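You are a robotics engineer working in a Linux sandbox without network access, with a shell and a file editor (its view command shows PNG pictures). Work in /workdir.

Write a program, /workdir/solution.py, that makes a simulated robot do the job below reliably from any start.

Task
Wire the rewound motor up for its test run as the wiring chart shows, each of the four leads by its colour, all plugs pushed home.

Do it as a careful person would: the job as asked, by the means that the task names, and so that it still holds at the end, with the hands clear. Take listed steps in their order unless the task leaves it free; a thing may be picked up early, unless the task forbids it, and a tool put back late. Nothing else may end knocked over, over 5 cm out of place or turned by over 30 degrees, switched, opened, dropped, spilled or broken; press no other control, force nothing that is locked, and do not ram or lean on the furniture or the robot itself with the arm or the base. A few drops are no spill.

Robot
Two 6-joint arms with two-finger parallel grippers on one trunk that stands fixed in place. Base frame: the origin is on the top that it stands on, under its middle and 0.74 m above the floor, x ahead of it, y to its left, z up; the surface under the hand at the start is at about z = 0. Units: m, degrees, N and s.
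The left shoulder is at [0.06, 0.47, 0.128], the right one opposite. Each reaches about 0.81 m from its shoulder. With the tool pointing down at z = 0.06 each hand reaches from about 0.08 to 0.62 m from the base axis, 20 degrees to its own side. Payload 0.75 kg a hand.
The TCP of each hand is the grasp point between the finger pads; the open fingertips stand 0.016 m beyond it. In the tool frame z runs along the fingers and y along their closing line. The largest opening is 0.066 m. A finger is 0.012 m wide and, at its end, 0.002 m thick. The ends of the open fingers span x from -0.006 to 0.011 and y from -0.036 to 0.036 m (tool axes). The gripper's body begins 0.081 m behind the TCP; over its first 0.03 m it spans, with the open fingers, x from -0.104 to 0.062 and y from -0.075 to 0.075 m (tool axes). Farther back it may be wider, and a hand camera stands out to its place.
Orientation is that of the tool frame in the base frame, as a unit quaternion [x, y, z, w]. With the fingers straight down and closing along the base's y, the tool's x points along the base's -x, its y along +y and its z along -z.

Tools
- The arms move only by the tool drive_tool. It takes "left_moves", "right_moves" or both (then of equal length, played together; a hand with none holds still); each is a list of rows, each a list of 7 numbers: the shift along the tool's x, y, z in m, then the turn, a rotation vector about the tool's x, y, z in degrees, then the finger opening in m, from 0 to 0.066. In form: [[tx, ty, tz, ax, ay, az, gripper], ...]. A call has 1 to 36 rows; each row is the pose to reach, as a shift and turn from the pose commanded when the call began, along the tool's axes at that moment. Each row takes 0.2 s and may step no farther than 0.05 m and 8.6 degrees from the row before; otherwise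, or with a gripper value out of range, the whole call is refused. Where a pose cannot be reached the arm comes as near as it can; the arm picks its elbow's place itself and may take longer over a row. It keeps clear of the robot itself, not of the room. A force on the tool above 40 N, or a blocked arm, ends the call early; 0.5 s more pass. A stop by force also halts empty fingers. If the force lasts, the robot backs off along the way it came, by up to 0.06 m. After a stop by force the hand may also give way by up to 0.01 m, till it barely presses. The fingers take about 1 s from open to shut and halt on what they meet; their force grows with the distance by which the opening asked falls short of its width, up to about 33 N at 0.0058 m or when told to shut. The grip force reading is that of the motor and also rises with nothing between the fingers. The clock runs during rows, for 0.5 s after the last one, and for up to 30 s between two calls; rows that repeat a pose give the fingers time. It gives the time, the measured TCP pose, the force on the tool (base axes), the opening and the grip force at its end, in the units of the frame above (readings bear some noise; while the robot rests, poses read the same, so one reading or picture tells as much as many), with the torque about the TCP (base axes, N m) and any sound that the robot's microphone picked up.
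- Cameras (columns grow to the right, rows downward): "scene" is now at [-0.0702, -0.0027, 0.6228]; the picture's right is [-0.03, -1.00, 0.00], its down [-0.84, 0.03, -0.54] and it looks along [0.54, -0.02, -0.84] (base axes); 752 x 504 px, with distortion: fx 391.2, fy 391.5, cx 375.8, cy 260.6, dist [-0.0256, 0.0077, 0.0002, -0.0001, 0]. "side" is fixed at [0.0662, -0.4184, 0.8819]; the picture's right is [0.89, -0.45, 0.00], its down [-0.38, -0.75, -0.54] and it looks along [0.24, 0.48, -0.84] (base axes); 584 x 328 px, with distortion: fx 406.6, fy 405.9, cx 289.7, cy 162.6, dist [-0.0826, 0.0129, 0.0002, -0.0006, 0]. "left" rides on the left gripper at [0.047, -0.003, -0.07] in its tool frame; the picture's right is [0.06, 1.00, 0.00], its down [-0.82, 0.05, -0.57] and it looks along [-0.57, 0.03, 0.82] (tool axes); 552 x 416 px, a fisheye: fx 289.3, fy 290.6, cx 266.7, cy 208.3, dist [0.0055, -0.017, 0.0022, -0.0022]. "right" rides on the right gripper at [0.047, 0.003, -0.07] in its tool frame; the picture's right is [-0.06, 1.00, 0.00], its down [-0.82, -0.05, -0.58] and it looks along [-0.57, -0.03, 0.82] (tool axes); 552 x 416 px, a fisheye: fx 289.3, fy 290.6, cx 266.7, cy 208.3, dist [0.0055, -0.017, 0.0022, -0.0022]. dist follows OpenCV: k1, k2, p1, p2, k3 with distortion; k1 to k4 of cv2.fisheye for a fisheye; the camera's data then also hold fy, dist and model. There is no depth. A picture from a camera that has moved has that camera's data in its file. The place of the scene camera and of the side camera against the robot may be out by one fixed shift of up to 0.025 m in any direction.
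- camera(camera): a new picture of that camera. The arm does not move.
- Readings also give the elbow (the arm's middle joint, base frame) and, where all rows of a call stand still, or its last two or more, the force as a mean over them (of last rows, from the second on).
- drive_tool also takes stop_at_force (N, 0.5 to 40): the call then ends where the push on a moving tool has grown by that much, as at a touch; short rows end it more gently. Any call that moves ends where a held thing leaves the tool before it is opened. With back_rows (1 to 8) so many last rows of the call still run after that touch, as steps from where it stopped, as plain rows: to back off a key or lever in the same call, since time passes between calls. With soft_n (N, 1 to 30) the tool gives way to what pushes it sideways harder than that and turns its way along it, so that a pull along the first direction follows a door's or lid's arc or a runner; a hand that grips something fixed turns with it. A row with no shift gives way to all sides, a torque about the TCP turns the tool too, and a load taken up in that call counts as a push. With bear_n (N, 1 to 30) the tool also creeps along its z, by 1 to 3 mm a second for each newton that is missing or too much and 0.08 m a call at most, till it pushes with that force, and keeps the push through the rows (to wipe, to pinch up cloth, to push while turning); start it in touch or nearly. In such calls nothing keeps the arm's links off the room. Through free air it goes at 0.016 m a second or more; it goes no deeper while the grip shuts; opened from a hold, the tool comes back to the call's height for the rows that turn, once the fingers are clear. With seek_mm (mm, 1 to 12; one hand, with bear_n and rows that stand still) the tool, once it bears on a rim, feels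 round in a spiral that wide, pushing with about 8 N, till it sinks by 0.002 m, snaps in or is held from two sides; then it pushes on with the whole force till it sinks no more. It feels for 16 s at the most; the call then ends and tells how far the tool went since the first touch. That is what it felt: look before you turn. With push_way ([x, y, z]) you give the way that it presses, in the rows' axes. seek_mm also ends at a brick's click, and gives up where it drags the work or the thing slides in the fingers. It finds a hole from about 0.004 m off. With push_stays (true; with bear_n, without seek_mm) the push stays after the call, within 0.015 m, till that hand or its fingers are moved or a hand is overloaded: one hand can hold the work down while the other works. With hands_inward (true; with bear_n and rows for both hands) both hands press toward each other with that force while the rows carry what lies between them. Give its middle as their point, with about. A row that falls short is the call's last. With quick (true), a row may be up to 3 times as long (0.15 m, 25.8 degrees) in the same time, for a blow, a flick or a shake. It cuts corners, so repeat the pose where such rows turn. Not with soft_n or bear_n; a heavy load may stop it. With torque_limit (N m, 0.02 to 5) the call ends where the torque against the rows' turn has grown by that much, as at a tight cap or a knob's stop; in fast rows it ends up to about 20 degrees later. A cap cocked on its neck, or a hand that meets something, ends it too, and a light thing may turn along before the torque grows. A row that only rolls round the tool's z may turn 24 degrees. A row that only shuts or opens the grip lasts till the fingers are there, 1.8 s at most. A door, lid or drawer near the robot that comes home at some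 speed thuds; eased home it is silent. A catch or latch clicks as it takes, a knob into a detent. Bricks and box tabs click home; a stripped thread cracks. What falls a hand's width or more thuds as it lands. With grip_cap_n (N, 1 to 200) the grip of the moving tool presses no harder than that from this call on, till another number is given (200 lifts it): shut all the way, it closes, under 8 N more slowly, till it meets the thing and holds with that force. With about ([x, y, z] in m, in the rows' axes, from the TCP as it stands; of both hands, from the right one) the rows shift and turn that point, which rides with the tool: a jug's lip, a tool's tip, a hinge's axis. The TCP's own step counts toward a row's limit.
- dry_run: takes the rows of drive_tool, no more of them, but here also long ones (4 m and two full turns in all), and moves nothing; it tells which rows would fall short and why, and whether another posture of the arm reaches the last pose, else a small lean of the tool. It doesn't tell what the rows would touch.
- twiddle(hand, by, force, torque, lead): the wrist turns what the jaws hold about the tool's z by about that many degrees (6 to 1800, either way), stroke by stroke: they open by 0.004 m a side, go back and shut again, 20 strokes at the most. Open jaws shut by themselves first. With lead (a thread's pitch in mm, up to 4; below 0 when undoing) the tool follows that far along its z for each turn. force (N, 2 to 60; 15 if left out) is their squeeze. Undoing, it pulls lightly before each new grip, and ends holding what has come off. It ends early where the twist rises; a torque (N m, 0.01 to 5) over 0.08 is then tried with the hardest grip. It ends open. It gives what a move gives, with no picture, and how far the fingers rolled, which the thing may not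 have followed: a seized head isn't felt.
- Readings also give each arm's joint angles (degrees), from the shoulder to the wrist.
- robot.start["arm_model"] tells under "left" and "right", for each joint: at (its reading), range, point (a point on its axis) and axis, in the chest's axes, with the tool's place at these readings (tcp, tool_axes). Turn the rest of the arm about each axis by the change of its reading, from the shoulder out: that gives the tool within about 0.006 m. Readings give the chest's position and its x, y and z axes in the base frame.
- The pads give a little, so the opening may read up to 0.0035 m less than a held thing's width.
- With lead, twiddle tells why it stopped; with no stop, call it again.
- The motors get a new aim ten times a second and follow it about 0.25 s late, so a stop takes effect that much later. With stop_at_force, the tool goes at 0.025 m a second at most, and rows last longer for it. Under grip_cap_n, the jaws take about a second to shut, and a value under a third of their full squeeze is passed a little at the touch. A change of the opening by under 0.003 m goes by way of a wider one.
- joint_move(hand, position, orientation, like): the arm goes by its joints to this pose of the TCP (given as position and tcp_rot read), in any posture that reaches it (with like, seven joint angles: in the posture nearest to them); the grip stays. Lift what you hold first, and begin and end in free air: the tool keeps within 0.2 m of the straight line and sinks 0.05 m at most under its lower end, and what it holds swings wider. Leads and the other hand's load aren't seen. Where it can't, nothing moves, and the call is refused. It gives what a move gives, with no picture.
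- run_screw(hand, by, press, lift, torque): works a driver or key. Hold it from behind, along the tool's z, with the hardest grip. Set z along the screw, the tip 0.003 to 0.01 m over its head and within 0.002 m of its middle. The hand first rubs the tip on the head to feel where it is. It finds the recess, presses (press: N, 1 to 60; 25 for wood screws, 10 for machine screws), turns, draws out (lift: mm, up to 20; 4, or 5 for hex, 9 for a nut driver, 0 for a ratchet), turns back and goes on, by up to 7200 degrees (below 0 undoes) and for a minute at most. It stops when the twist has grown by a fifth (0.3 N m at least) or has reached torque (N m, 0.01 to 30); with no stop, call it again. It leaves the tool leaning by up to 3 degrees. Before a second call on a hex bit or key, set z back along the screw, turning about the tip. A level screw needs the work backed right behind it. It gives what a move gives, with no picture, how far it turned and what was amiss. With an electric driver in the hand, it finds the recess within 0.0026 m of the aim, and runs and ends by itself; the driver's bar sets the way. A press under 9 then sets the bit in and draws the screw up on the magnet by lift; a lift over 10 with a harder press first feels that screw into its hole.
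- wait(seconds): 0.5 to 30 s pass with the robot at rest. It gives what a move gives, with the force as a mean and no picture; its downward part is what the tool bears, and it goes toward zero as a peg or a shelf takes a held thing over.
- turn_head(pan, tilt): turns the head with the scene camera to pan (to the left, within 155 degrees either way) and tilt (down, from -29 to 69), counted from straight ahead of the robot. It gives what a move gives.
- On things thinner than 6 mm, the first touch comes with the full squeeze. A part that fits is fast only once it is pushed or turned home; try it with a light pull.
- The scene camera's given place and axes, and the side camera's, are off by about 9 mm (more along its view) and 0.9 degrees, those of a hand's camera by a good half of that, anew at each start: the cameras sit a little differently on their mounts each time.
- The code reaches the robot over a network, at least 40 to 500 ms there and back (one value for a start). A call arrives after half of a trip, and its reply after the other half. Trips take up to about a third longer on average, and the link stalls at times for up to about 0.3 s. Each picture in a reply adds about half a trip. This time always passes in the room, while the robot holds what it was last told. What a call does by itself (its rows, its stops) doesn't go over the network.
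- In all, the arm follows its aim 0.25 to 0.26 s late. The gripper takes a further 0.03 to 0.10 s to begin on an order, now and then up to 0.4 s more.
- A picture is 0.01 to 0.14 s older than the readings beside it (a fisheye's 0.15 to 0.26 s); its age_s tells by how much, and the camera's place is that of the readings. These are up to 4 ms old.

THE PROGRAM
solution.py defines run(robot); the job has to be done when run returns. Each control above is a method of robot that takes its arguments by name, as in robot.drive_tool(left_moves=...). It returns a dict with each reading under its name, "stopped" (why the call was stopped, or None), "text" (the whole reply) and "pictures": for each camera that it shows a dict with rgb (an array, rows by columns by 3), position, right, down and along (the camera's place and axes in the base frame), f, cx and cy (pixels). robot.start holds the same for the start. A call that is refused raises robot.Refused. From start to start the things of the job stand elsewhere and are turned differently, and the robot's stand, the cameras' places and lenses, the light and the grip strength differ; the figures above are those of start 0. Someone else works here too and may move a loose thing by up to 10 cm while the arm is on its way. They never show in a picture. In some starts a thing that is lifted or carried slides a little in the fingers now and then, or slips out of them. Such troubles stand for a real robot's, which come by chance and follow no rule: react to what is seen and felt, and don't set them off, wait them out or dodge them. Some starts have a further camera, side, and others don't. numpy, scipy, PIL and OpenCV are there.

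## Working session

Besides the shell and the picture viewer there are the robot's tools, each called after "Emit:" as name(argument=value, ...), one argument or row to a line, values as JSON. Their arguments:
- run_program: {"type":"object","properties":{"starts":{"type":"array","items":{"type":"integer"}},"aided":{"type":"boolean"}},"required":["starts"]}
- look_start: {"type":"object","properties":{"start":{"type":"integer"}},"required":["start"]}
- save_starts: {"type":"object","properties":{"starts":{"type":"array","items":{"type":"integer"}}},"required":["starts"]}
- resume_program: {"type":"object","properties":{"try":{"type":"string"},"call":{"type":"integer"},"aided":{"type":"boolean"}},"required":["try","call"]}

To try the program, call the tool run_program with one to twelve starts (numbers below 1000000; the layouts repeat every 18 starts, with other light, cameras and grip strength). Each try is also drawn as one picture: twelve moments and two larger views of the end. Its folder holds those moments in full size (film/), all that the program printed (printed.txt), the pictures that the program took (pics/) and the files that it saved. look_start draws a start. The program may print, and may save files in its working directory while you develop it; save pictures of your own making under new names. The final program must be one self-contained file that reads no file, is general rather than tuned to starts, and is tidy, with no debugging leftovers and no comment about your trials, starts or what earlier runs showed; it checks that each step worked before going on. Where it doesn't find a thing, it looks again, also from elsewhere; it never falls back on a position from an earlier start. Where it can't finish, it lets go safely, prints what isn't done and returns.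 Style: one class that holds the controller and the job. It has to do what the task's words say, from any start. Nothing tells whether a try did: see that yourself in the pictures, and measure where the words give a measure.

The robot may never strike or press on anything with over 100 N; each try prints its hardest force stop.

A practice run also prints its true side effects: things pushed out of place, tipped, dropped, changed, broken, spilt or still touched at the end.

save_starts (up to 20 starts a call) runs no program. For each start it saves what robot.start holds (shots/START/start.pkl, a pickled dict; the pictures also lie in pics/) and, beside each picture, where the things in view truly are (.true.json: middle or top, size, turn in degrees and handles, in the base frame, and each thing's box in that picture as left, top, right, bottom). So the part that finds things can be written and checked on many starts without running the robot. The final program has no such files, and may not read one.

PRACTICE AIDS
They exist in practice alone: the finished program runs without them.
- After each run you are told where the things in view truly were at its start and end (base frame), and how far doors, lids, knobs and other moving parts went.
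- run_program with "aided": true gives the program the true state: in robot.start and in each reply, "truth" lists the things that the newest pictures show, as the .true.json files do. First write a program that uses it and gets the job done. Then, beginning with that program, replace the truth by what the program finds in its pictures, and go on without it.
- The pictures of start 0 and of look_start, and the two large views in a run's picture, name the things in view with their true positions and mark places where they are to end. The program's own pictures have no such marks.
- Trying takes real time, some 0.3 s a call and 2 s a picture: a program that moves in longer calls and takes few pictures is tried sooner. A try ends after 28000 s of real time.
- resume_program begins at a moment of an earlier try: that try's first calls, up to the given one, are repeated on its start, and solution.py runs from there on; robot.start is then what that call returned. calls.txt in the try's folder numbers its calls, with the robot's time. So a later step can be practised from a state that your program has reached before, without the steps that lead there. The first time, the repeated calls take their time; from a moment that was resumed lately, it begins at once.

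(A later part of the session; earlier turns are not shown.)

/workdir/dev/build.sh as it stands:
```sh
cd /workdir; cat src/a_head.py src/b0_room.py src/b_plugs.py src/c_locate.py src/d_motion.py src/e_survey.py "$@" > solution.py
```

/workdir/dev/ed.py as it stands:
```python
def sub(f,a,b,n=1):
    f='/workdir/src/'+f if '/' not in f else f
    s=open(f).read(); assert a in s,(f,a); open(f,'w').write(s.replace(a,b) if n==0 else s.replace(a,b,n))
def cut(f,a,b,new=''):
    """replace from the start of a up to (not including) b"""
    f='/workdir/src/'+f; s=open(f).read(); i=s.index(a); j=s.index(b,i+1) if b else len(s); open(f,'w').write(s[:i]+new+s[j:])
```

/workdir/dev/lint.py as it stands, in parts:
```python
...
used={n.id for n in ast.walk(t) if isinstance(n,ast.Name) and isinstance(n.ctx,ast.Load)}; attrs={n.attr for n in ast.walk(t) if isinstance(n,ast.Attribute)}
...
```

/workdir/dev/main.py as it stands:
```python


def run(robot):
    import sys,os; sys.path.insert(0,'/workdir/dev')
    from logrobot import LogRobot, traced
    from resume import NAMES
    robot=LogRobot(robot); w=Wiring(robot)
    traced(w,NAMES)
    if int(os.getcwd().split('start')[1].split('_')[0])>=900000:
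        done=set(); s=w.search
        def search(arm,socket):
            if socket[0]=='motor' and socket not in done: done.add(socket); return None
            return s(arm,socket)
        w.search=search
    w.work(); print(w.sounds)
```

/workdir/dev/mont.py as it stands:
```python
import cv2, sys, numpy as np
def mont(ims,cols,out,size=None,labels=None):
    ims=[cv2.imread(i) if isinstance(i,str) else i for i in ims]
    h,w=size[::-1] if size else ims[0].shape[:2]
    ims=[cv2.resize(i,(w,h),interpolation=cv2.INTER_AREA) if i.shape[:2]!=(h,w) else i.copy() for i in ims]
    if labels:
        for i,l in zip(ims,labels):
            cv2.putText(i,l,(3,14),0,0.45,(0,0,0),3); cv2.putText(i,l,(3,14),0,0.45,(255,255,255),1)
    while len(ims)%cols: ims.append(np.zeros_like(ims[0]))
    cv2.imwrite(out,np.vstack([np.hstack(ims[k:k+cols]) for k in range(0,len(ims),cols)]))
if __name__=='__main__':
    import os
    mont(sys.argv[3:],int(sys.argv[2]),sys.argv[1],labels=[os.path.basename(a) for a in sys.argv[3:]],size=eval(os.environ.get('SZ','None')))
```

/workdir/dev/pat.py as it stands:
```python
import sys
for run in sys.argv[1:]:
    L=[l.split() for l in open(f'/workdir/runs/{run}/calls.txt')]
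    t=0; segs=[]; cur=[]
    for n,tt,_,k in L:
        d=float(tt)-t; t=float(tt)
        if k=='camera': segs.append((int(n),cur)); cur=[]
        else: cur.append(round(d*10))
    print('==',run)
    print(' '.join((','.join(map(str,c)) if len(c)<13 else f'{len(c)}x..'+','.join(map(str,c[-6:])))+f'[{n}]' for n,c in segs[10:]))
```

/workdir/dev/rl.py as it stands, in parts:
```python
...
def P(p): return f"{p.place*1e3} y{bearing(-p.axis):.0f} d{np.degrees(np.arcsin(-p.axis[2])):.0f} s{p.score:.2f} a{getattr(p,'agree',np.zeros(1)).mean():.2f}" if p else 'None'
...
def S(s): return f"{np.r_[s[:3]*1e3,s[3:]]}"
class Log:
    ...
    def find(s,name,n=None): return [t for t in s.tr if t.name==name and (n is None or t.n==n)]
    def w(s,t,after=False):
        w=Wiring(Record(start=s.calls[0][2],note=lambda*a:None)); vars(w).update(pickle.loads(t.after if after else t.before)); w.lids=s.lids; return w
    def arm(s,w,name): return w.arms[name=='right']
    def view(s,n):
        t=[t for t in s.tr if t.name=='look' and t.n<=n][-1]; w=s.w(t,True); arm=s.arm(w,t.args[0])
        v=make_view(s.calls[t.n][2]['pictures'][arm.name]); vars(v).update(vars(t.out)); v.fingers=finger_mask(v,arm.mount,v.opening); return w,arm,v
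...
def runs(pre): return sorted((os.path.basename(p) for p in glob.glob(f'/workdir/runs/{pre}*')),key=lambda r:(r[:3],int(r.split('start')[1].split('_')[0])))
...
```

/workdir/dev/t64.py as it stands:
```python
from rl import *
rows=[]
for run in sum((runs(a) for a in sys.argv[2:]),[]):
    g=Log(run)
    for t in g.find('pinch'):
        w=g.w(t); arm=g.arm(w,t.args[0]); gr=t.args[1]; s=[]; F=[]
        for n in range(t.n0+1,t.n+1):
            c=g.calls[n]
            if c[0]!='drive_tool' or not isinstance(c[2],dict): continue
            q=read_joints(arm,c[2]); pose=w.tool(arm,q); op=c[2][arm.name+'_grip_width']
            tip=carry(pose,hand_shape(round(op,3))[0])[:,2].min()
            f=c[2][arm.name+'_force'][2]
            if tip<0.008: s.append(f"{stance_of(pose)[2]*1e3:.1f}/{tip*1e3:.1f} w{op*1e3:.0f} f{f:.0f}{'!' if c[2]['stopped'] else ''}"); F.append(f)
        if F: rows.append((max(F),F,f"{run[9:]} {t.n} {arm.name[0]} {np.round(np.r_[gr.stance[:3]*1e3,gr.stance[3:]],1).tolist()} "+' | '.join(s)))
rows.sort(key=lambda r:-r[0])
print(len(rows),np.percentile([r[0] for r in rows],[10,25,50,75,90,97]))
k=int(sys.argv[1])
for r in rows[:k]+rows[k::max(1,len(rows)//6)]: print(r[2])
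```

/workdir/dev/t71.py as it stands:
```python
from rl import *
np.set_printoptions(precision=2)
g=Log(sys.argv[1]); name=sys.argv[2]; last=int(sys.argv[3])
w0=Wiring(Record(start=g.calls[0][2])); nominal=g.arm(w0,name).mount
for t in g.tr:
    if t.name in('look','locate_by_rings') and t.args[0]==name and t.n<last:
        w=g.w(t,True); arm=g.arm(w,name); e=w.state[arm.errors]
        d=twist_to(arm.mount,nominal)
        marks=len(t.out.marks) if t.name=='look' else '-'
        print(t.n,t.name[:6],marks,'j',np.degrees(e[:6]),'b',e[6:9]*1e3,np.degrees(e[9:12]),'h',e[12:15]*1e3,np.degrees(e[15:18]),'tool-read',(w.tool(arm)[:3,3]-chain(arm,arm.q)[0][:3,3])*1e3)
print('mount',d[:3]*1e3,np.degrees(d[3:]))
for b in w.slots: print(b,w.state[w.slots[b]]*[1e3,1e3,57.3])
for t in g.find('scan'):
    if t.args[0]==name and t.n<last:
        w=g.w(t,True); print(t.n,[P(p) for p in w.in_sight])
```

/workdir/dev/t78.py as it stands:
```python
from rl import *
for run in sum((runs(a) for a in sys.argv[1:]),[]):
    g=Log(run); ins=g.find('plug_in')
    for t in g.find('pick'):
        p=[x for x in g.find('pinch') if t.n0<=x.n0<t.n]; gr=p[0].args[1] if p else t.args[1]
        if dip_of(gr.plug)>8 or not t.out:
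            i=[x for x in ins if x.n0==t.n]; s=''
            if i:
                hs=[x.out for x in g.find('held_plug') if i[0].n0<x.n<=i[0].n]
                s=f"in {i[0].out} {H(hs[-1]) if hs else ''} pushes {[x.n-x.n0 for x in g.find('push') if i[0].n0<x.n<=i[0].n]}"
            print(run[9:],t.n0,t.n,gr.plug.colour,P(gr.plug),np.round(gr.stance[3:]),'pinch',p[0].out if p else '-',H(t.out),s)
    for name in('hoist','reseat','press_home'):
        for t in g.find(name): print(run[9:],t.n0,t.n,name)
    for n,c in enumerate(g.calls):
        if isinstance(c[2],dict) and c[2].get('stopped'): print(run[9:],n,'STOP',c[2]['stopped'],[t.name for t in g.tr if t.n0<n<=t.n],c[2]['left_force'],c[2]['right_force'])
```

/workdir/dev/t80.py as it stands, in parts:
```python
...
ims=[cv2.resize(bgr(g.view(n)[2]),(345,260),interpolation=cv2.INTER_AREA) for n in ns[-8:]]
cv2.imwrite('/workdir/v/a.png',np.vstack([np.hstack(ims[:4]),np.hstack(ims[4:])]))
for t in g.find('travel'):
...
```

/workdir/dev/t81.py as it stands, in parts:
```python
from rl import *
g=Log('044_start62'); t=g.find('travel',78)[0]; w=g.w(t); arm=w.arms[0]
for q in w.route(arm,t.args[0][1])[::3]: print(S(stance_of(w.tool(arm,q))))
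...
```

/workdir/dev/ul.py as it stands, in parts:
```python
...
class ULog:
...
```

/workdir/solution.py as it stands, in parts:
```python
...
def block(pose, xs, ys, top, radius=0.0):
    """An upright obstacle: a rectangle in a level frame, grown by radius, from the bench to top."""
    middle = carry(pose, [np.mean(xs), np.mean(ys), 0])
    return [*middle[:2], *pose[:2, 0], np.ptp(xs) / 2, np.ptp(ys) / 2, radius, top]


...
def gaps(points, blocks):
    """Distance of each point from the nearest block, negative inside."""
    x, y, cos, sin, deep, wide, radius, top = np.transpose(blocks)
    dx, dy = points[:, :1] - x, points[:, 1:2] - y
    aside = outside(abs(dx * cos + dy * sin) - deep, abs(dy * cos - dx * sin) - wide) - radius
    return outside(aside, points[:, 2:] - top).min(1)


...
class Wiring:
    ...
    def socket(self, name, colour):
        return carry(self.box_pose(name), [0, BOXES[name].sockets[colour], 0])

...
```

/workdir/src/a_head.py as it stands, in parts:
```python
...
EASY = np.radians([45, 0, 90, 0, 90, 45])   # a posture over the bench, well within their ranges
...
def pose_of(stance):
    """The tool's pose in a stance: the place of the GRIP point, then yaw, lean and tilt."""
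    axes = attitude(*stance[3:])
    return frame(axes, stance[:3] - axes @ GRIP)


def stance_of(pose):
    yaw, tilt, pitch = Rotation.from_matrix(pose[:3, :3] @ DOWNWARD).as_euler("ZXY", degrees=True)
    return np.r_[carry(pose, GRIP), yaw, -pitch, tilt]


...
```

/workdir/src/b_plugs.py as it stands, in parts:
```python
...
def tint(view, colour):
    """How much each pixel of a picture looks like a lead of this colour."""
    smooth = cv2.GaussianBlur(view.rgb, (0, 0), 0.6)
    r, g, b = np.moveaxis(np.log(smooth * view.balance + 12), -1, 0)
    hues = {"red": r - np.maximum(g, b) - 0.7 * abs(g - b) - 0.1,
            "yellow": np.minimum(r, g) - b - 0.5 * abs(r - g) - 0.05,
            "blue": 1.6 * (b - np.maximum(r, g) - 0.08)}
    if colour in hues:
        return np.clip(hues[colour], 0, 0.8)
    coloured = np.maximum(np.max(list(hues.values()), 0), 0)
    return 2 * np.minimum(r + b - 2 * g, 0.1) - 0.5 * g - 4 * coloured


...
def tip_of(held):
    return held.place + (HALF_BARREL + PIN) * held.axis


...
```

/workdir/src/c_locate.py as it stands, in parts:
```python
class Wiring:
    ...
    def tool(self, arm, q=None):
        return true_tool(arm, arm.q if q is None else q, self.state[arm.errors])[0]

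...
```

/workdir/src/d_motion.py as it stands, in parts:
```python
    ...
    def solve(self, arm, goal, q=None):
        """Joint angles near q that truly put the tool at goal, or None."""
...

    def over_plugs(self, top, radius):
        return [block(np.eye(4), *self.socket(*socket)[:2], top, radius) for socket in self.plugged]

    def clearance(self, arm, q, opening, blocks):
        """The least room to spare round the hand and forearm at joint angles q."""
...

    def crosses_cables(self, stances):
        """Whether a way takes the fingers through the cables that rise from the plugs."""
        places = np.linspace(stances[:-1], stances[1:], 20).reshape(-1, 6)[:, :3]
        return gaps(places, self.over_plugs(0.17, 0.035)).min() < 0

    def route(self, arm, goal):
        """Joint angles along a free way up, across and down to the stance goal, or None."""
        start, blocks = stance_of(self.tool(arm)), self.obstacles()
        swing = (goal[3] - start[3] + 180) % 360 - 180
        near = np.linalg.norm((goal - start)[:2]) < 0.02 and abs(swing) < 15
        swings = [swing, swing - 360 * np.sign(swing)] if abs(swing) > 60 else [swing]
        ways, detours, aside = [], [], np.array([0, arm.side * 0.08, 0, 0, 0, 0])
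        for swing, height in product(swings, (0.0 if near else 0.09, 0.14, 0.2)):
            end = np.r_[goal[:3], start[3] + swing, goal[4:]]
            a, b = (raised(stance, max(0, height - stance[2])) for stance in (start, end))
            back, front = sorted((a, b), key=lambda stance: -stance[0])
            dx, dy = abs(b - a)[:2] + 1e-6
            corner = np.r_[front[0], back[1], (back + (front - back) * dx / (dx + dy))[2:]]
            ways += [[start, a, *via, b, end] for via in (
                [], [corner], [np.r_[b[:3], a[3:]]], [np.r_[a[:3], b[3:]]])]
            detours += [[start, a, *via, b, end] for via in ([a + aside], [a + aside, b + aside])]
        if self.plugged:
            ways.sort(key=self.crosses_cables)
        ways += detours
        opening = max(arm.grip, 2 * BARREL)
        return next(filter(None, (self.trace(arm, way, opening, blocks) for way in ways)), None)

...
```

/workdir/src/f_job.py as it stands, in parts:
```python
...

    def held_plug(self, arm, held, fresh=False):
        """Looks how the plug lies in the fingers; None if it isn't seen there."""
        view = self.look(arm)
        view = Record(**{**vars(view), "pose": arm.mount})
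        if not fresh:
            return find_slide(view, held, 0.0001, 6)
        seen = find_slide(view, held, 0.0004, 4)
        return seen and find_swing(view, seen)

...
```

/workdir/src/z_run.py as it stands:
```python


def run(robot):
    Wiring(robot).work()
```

```bash
cd /workdir/dev && cat > t83.py <<'E'
from rl import *
g=Log('044_start62'); t=g.find('travel',78)[0]; w=g.w(t); arm=w.arms[0]
tr=w.trace
def trace(arm,st,op,bl):
    r=tr(arm,st,op,bl); print(bool(r),w.crosses_cables(st),[S(s) for s in st[2:-2]],round(st[1][2],2))
    if r is None and len(st)==5:
        q=w.solve(arm,pose_of(st[2]),EASY); print('   corner',None if q is None else (np.degrees(q),w.clearance(arm,q,op,bl)))
    return r
w.trace=trace; w.route(arm,t.args[0][1]); print(np.degrees(arm.limits).T)
g=Log('044_start1806'); print([P(p) for p in g.w(g.find('scan',216)[0],True).in_sight])
ims=[cv2.resize(cv2.imread(glob.glob(f'/workdir/runs/{r}/pics/{n}*.png')[0]),(276,208),interpolation=cv2.INTER_AREA) for r,n in (('024_start75','104_l'),('024_start79','550_r'),('026_start360008','105_l'),('032_start1807','492_r'),('038_start2714','404_r'),('041_start63007','500_r'))]
cv2.imwrite('/workdir/v/a.png',np.hstack(ims))
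E
python3 t83.py
```

```text
True False [] 0.09
[[-175. -104.    2. -175. -105. -175.]
 [ 175.   70.  178.  175.  126.  175.]]
['[ 328.3 -306.     6. ] y74 d-1 s0.81 a0.91', '[ 219.2 -164.4    6. ] y-35 d-1 s0.74 a0.71']
```

View /workdir/v/a.png

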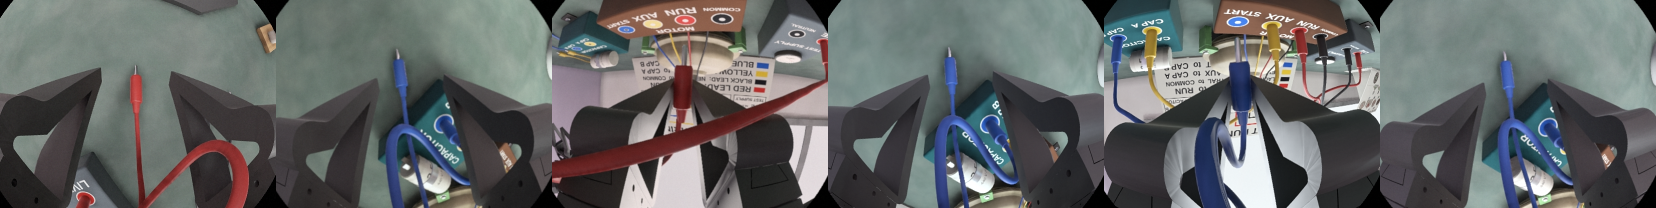

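```bash
cd /workdir/dev && python3 - <<'E'
from ed import *
cut('d_motion.py','    def crosses_cables(self, stances):','    def route(','''    def crosses_cables(self, stances):
        """How many centimetres deep a way takes the fingers in among the cables, which rise from
        the plugs and arch to the back."""
        places = np.linspace(stances[:-1], stances[1:], 20).reshape(-1, 6)[:, :3]
        return round(100 * max(0, -gaps(places, self.over_plugs(0.17, 0.04, 0.1)).min()))

''')
sub('d_motion.py','''    def over_plugs(self, top, radius):
        return [block(np.eye(4), *self.socket(*socket)[:2], top, radius) for socket in self.plugged]
''','''    def over_plugs(self, top, radius, behind=0.0):
        places = [self.socket(*socket) for socket in self.plugged]
        return [block(np.eye(4), (x, x + behind), y, top, radius) for x, y, _ in places]
''')
sub('b_plugs.py','''    smooth = cv2.GaussianBlur(view.rgb, (0, 0), 0.6)
''','''    smooth = cv2.GaussianBlur(view.rgb, (0, 0), 0.6)
    if colour == "yellow":      # so light a colour pales where the picture is overexposed
        smooth *= 1 + 0.6 * (smooth / 255) ** 10
''')
E
cd /workdir; sh dev/build.sh src/f_job.py src/z_run.py; python3 dev/lint.py; cp solution.py dev/final_045.py; cd dev; python3 t83.py | head -5; cat > t84.py <<'E'
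from rl import *
# routes of carried plugs that the new rule changes; yellow held and standing fits, old against new
for run in runs('044'):
    g=Log(run); s=[]
    for p in g.find('plug_in'):
        t=[t for t in g.find('travel') if t.n0==p.n0][0]; w=g.w(t); arm=g.arm(w,p.args[0]); tr=w.trace; used=[]
        def trace(arm,st,op,bl):
            used[:]=st; return tr(arm,st,op,bl)
        w.trace=trace; w.route(arm,t.args[0][1])
        s.append(f"{len(used)-4}/{used[1][2]:.2f}/{w.crosses_cables(used) if w.plugged else 0}")
    d=[]
    for t in g.find('held_plug'):
        if t.args[1].colour=='yellow' and t.out:
            w,arm,v=g.view(t.n); w.look=lambda a:v; o=w.held_plug(arm,t.args[1],**getattr(t,'kw',{})); d.append(round(1e3*float(np.linalg.norm(tip_of(o)-tip_of(t.out))),1) if o else None)
    print(run[9:],*s,d)
E
python3 t84.py
```

```text
undefined set() set() unused set()
long []
True 0 ['[174.8 265.2  95.7 -63.6  15.5   0. ]'] 0.09
[[-175. -104.    2. -175. -105. -175.]
 [ 175.   70.  178.  175.  126.  175.]]
['[ 328.3 -306.     6. ] y74 d-1 s0.81 a0.91', '[ 219.2 -164.4    6. ] y-35 d-1 s0.74 a0.71']
60 0/0.09/0 1/0.09/0 0/0.09/0 0/0.09/0 0/0.09/0 1/0.09/0 0/0.09/0 1/0.09/0 [0.0, 0.0, 0.0, 0.0, 0.0, 0.0]
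62 0/0.09/0 1/0.09/0 0/0.09/0 1/0.09/0 0/0.09/0 0/0.20/0 0/0.09/0 0/0.09/0 [0.0, 0.0, 0.0, 0.0, 0.0, 0.0]
66 0/0.09/0 0/0.09/0 1/0.09/0 1/0.09/0 0/0.09/0 0/0.09/0 0/0.09/0 1/0.09/0 [0.0, 0.0, 0.0, 0.1, 0.0, 0.0]
75 0/0.09/0 1/0.09/0 1/0.09/0 1/0.09/0 0/0.09/0 1/0.09/0 0/0.09/0 0/0.09/0 [0.0, 0.0, 0.0, 0.1, 0.0, 0.0]
78 0/0.09/0 1/0.09/0 0/0.09/0 1/0.09/0 0/0.09/0 1/0.09/0 0/0.09/0 0/0.09/0 [0.0, 0.0, 0.0, 0.0, 0.0, 0.0]
79 0/0.09/0 0/0.09/0 0/0.09/0 1/0.22/0 0/0.09/0 0/0.09/0 1/0.09/0 0/0.09/0 1/0.09/0 [0.0, 0.0, 0.0, 0.0, 0.0]
81 0/0.09/0 1/0.09/0 0/0.09/0 0/0.09/0 0/0.09/0 1/0.09/0 0/0.09/0 1/0.09/0 [0.0, 0.0, 0.0, 0.0]
84 0/0.09/0 1/0.09/0 1/0.09/0 1/0.09/0 0/0.09/0 0/0.09/0 0/0.09/0 1/0.09/0 [0.0, 0.0, 0.0, 0.2]
1806 0/0.09/0 1/0.09/0 0/0.09/0 1/0.09/0 0/0.09/0 1/0.09/0 0/0.09/0 1/0.09/0 [0.0, 0.0, 0.0, 0.0, 0.0, 0.2]
1813 0/0.09/0 0/0.09/0 0/0.09/0 0/0.09/0 0/0.09/0 0/0.09/0 0/0.09/0 1/0.09/0 [0.0, 0.0, 0.0, 0.0, 0.0, 0.0]
63013 0/0.09/0 0/0.09/0 0/0.09/0 0/0.09/0 0/0.09/0 0/0.09/0 0/0.09/0 1/0.09/0 [0.0, 0.0, 0.0, 0.0, 0.0]
567899 0/0.09/0 0/0.09/0 1/0.09/0 1/0.09/0 0/0.09/0 0/0.22/0 1/0.09/0 0/0.09/0 1/0.09/0 [0.0, 0.0, 0.0, 0.0, 0.0, 0.0, 0.0, 0.0, 0.0]
```

```bash
cd /workdir && python3 dev/pat.py 042_start63016; cd dev; python3 - <<'E'
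from ul import *
g=ULog('042_start63016')
for n in g.cams:
    if n in g.states and n>285 and n<400:
        w,arm,v=g.view(n); print(n,np.round(stance_of(w.tool(arm))*[1e3,1e3,1e3,1,1,1]).astype(int).tolist(),end='; ')
E
```

```text
== 042_start63016
11,27[21] 45[23] 18[25] 11,8,12,7,10,11,15,7,14,12[36] 62,13,12,9,16,34[43] 25[45] 15[47] 10,12,8,9,8,7,14,13[56] 60,21[59] 19[61] 23x..9,10,9,10,16,28[85] 56,7[88] 19[90] 11[92] 9,15,7,10,8,7,10,14[101] 60,29[104] 19[106] 18x..9,10,10,9,16,14[125] 47[127] 21[129] 12[131] 10,11,10,8,9,10,13[139] 60,29[142] 19[144] 21x..10,9,10,10,15,14[166] 57[168] 35[170] 11[172] 9,12,9,8,7,10,14[180] 60,35[183] 19[185] 18x..9,10,10,9,16,12[204] 41,12[207] 24[209] 12[211] 9,12,9,9,8,8,9,14[220] 59,31[223] 19[225] 19x..10,9,10,18,15,22[245] 56,8[248] 59,11[251] 12[253] 10,12,9,8,7,10,13[261] 60,42[264] 20[266] 43x..10,10,9,14,15,25[310] 27[312] 32[314] 14x..9,10,10,18,15,32[329] 54[331] 42[333] 13[335] 10,12,10,7,8,9,14[343] 59,38[346] 17[348] 22x..10,9,10,18,15,14[371] 55[373] 20[375] 12[377] 9,12,9,8,10,13[384] 60,29[387] 19[389] 30x..10,9,10,20,15,12[420] 19[422] 27[424] 26[426] 17[428] 31[430] 42,36[433] 13[435] 20[437] 13[439]
310 [175, -2, 88, 16, 43, 0]; 312 [180, -17, 112, 34, 28, 1]; 314 [186, -7, 81, 24, 55, 0]; 329 [182, -18, 112, 35, 29, 1]; 331 [141, -152, 195, -1, -20, 1]; 333 [115, -167, 70, -35, -35, 1]; 335 [118, -169, 23, -35, -35, 0]; 343 [116, -167, 43, -35, -35, 0]; 346 [195, -162, 105, 8, 56, -1]; 348 [233, -155, 86, 7, 55, -1]; 371 [186, -166, 92, 15, 42, 0]; 373 [120, -187, 192, 0, -20, 1]; 375 [147, -199, 68, -6, -30, 1]; 377 [146, -203, 27, -6, -30, 0]; 384 [145, -205, 41, -6, -30, 0]; 387 [183, -39, 99, 15, 58, -1]; 389 [223, -27, 81, 16, 59, 0]; 
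```

```bash
cd /workdir && sh dev/build.sh src/f_job.py dev/main.py && sed -i 's/^    w.work(); print(w.sounds)/    w.survey(); w.stand_back(w.arms[1]); a=w.arms[0]; s=("supply","red"); w.pick(a,w.search(a,s),s)/' solution.py && tail -2 solution.py
```

```text
        w.search=search
    w.survey(); w.stand_back(w.arms[1]); a=w.arms[0]; s=("supply","red"); w.pick(a,w.search(a,s),s)
```

Emit:
run_program(
  starts=[63016],
  aided=true,
)

```text
start 63016: the program ran to its end; ended at 42 s after 35 calls; force stops 0; side effects: tw red lead a is still touched; picture: runs/045_start63016/film.png
truly, at the start (base frame, m): red test lead middle [0.239, 0.313, 0.003]; red test plug middle [0.139, 0.269, 0.006], turned -55.0 degrees; red test plug middle [0.163, 0.235, 0.006], turned -55.0 degrees; black test lead middle [0.311, 0.425, 0.003]; black test plug middle [0.202, 0.425, 0.006], turned -79.0 degrees; black test plug middle [0.21, 0.384, 0.006], turned -79.0 degrees; yellow test lead middle [0.385, -0.289, 0.003]; yellow test plug middle [0.276, -0.293, 0.006], turned -77.0 degrees; yellow test plug middle [0.286, -0.334, 0.006], turned -77.0 degrees; blue test lead middle [0.187, -0.241, 0.003]; blue test plug middle [0.112, -0.164, 0.006], turned -125.0 degrees; blue test plug middle [0.088, -0.198, 0.006], turned -125.0 degrees; wiring chart middle [0.561, -0.003, 0.133], turned -91.0 degrees
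truly, at the end (base frame, m): red test lead middle [0.239, 0.311, 0.012]; red test plug middle [0.14, 0.268, 0.039], turned -56.0 degrees; red test plug middle [0.163, 0.234, 0.006], turned -55.0 degrees; black test lead middle [0.311, 0.425, 0.003]; black test plug middle [0.202, 0.425, 0.006], turned -79.0 degrees; black test plug middle [0.21, 0.384, 0.006], turned -79.0 degrees; yellow test lead middle [0.385, -0.289, 0.003]; yellow test plug middle [0.276, -0.293, 0.006], turned -77.0 degrees; yellow test plug middle [0.286, -0.334, 0.006], turned -77.0 degrees; blue test lead middle [0.187, -0.241, 0.003]; blue test plug middle [0.112, -0.164, 0.006], turned -125.0 degrees; blue test plug middle [0.088, -0.198, 0.006], turned -125.0 degrees; slot insulator middle [0.181, 0.556, 0.028], turned 0.0 degrees; slot insulator middle [0.181, 0.59, 0.028], turned 0.0 degrees; knurled lock nut middle [0.265, 0.58, 0.007], turned -90.0 degrees; slot insulator middle [0.181, 0.624, 0.028], turned 0.0 degrees
```

```bash
cd /workdir && sh dev/build.sh src/f_job.py src/z_run.py; cd dev; R=$(ls ../runs | grep start63016 | tail -1); echo $R; python3 t64.py 3 $R; python3 t78.py $R; python3 t71.py $R left 40 | cut -c1-200
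```

```text
045_start63016
1 [23.1 23.1 23.1 23.1 23.1 23.1]
63016 33 l [149.3, 266.6, 5.3, 33.7, -28.8, -10.0] 9.5/1.5 w26 f14 | 9.6/1.6 w26 f5 | 9.6/2.6 w15 f-0 | 8.7/1.5 w17 f23 | 8.5/1.4 w16 f10 | 8.8/2.1 w11 f0
21 look 18 j [-0.02  0.24 -1.01  1.99 -1.18 -3.49] b [-0.1   0.11 -1.4 ] [0.05 0.14 0.  ] h [0.4  0.55 0.24] [ 0.19 -1.56  0.09] tool-read [  2.6  -12.69   1.96]
23 look 0 j [-0.02  0.24 -1.01  1.99 -1.18 -3.49] b [-0.1   0.11 -1.4 ] [0.05 0.14 0.  ] h [0.4  0.55 0.24] [ 0.19 -1.56  0.09] tool-read [  5.94 -11.2    2.44]
25 look 0 j [-0.02  0.24 -1.01  1.99 -1.18 -3.49] b [-0.1   0.11 -1.4 ] [0.05 0.14 0.  ] h [0.4  0.55 0.24] [ 0.19 -1.56  0.09] tool-read [ 8.22 -9.5   1.73]
35 look 0 j [-0.02  0.24 -1.01  1.99 -1.18 -3.49] b [-0.1   0.11 -1.4 ] [0.05 0.14 0.  ] h [0.4  0.55 0.24] [ 0.19 -1.56  0.09] tool-read [ 7.74 -9.68  2.32]
mount [  6.19   1.24 -15.13] [ 0.06 -0.02 -0.2 ]
supply [240.11 185.95  -0.45]
motor [226.09  25.55  -0.36]
capacitor [ 236.22 -134.02   -0.22]
21 ['[169.49 236.85   6.12] y34 d1 s0.80 a0.94', '[145.72 272.13   6.17] y34 d1 s0.78 a0.94', '[211.75 429.84   5.85] y10 d1 s0.62 a0.89']
23 ['[146.43 267.07   5.43] y34 d1 s0.77 a0.94', '[215.48 376.83   5.69] y11 d-1 s0.58 a0.94']
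25 ['[148.48 266.02   5.75] y34 d1 s0.90 a0.89']
```

```bash
cd /workdir && cmp solution.py dev/final_045.py && echo same
```

```text
same
```

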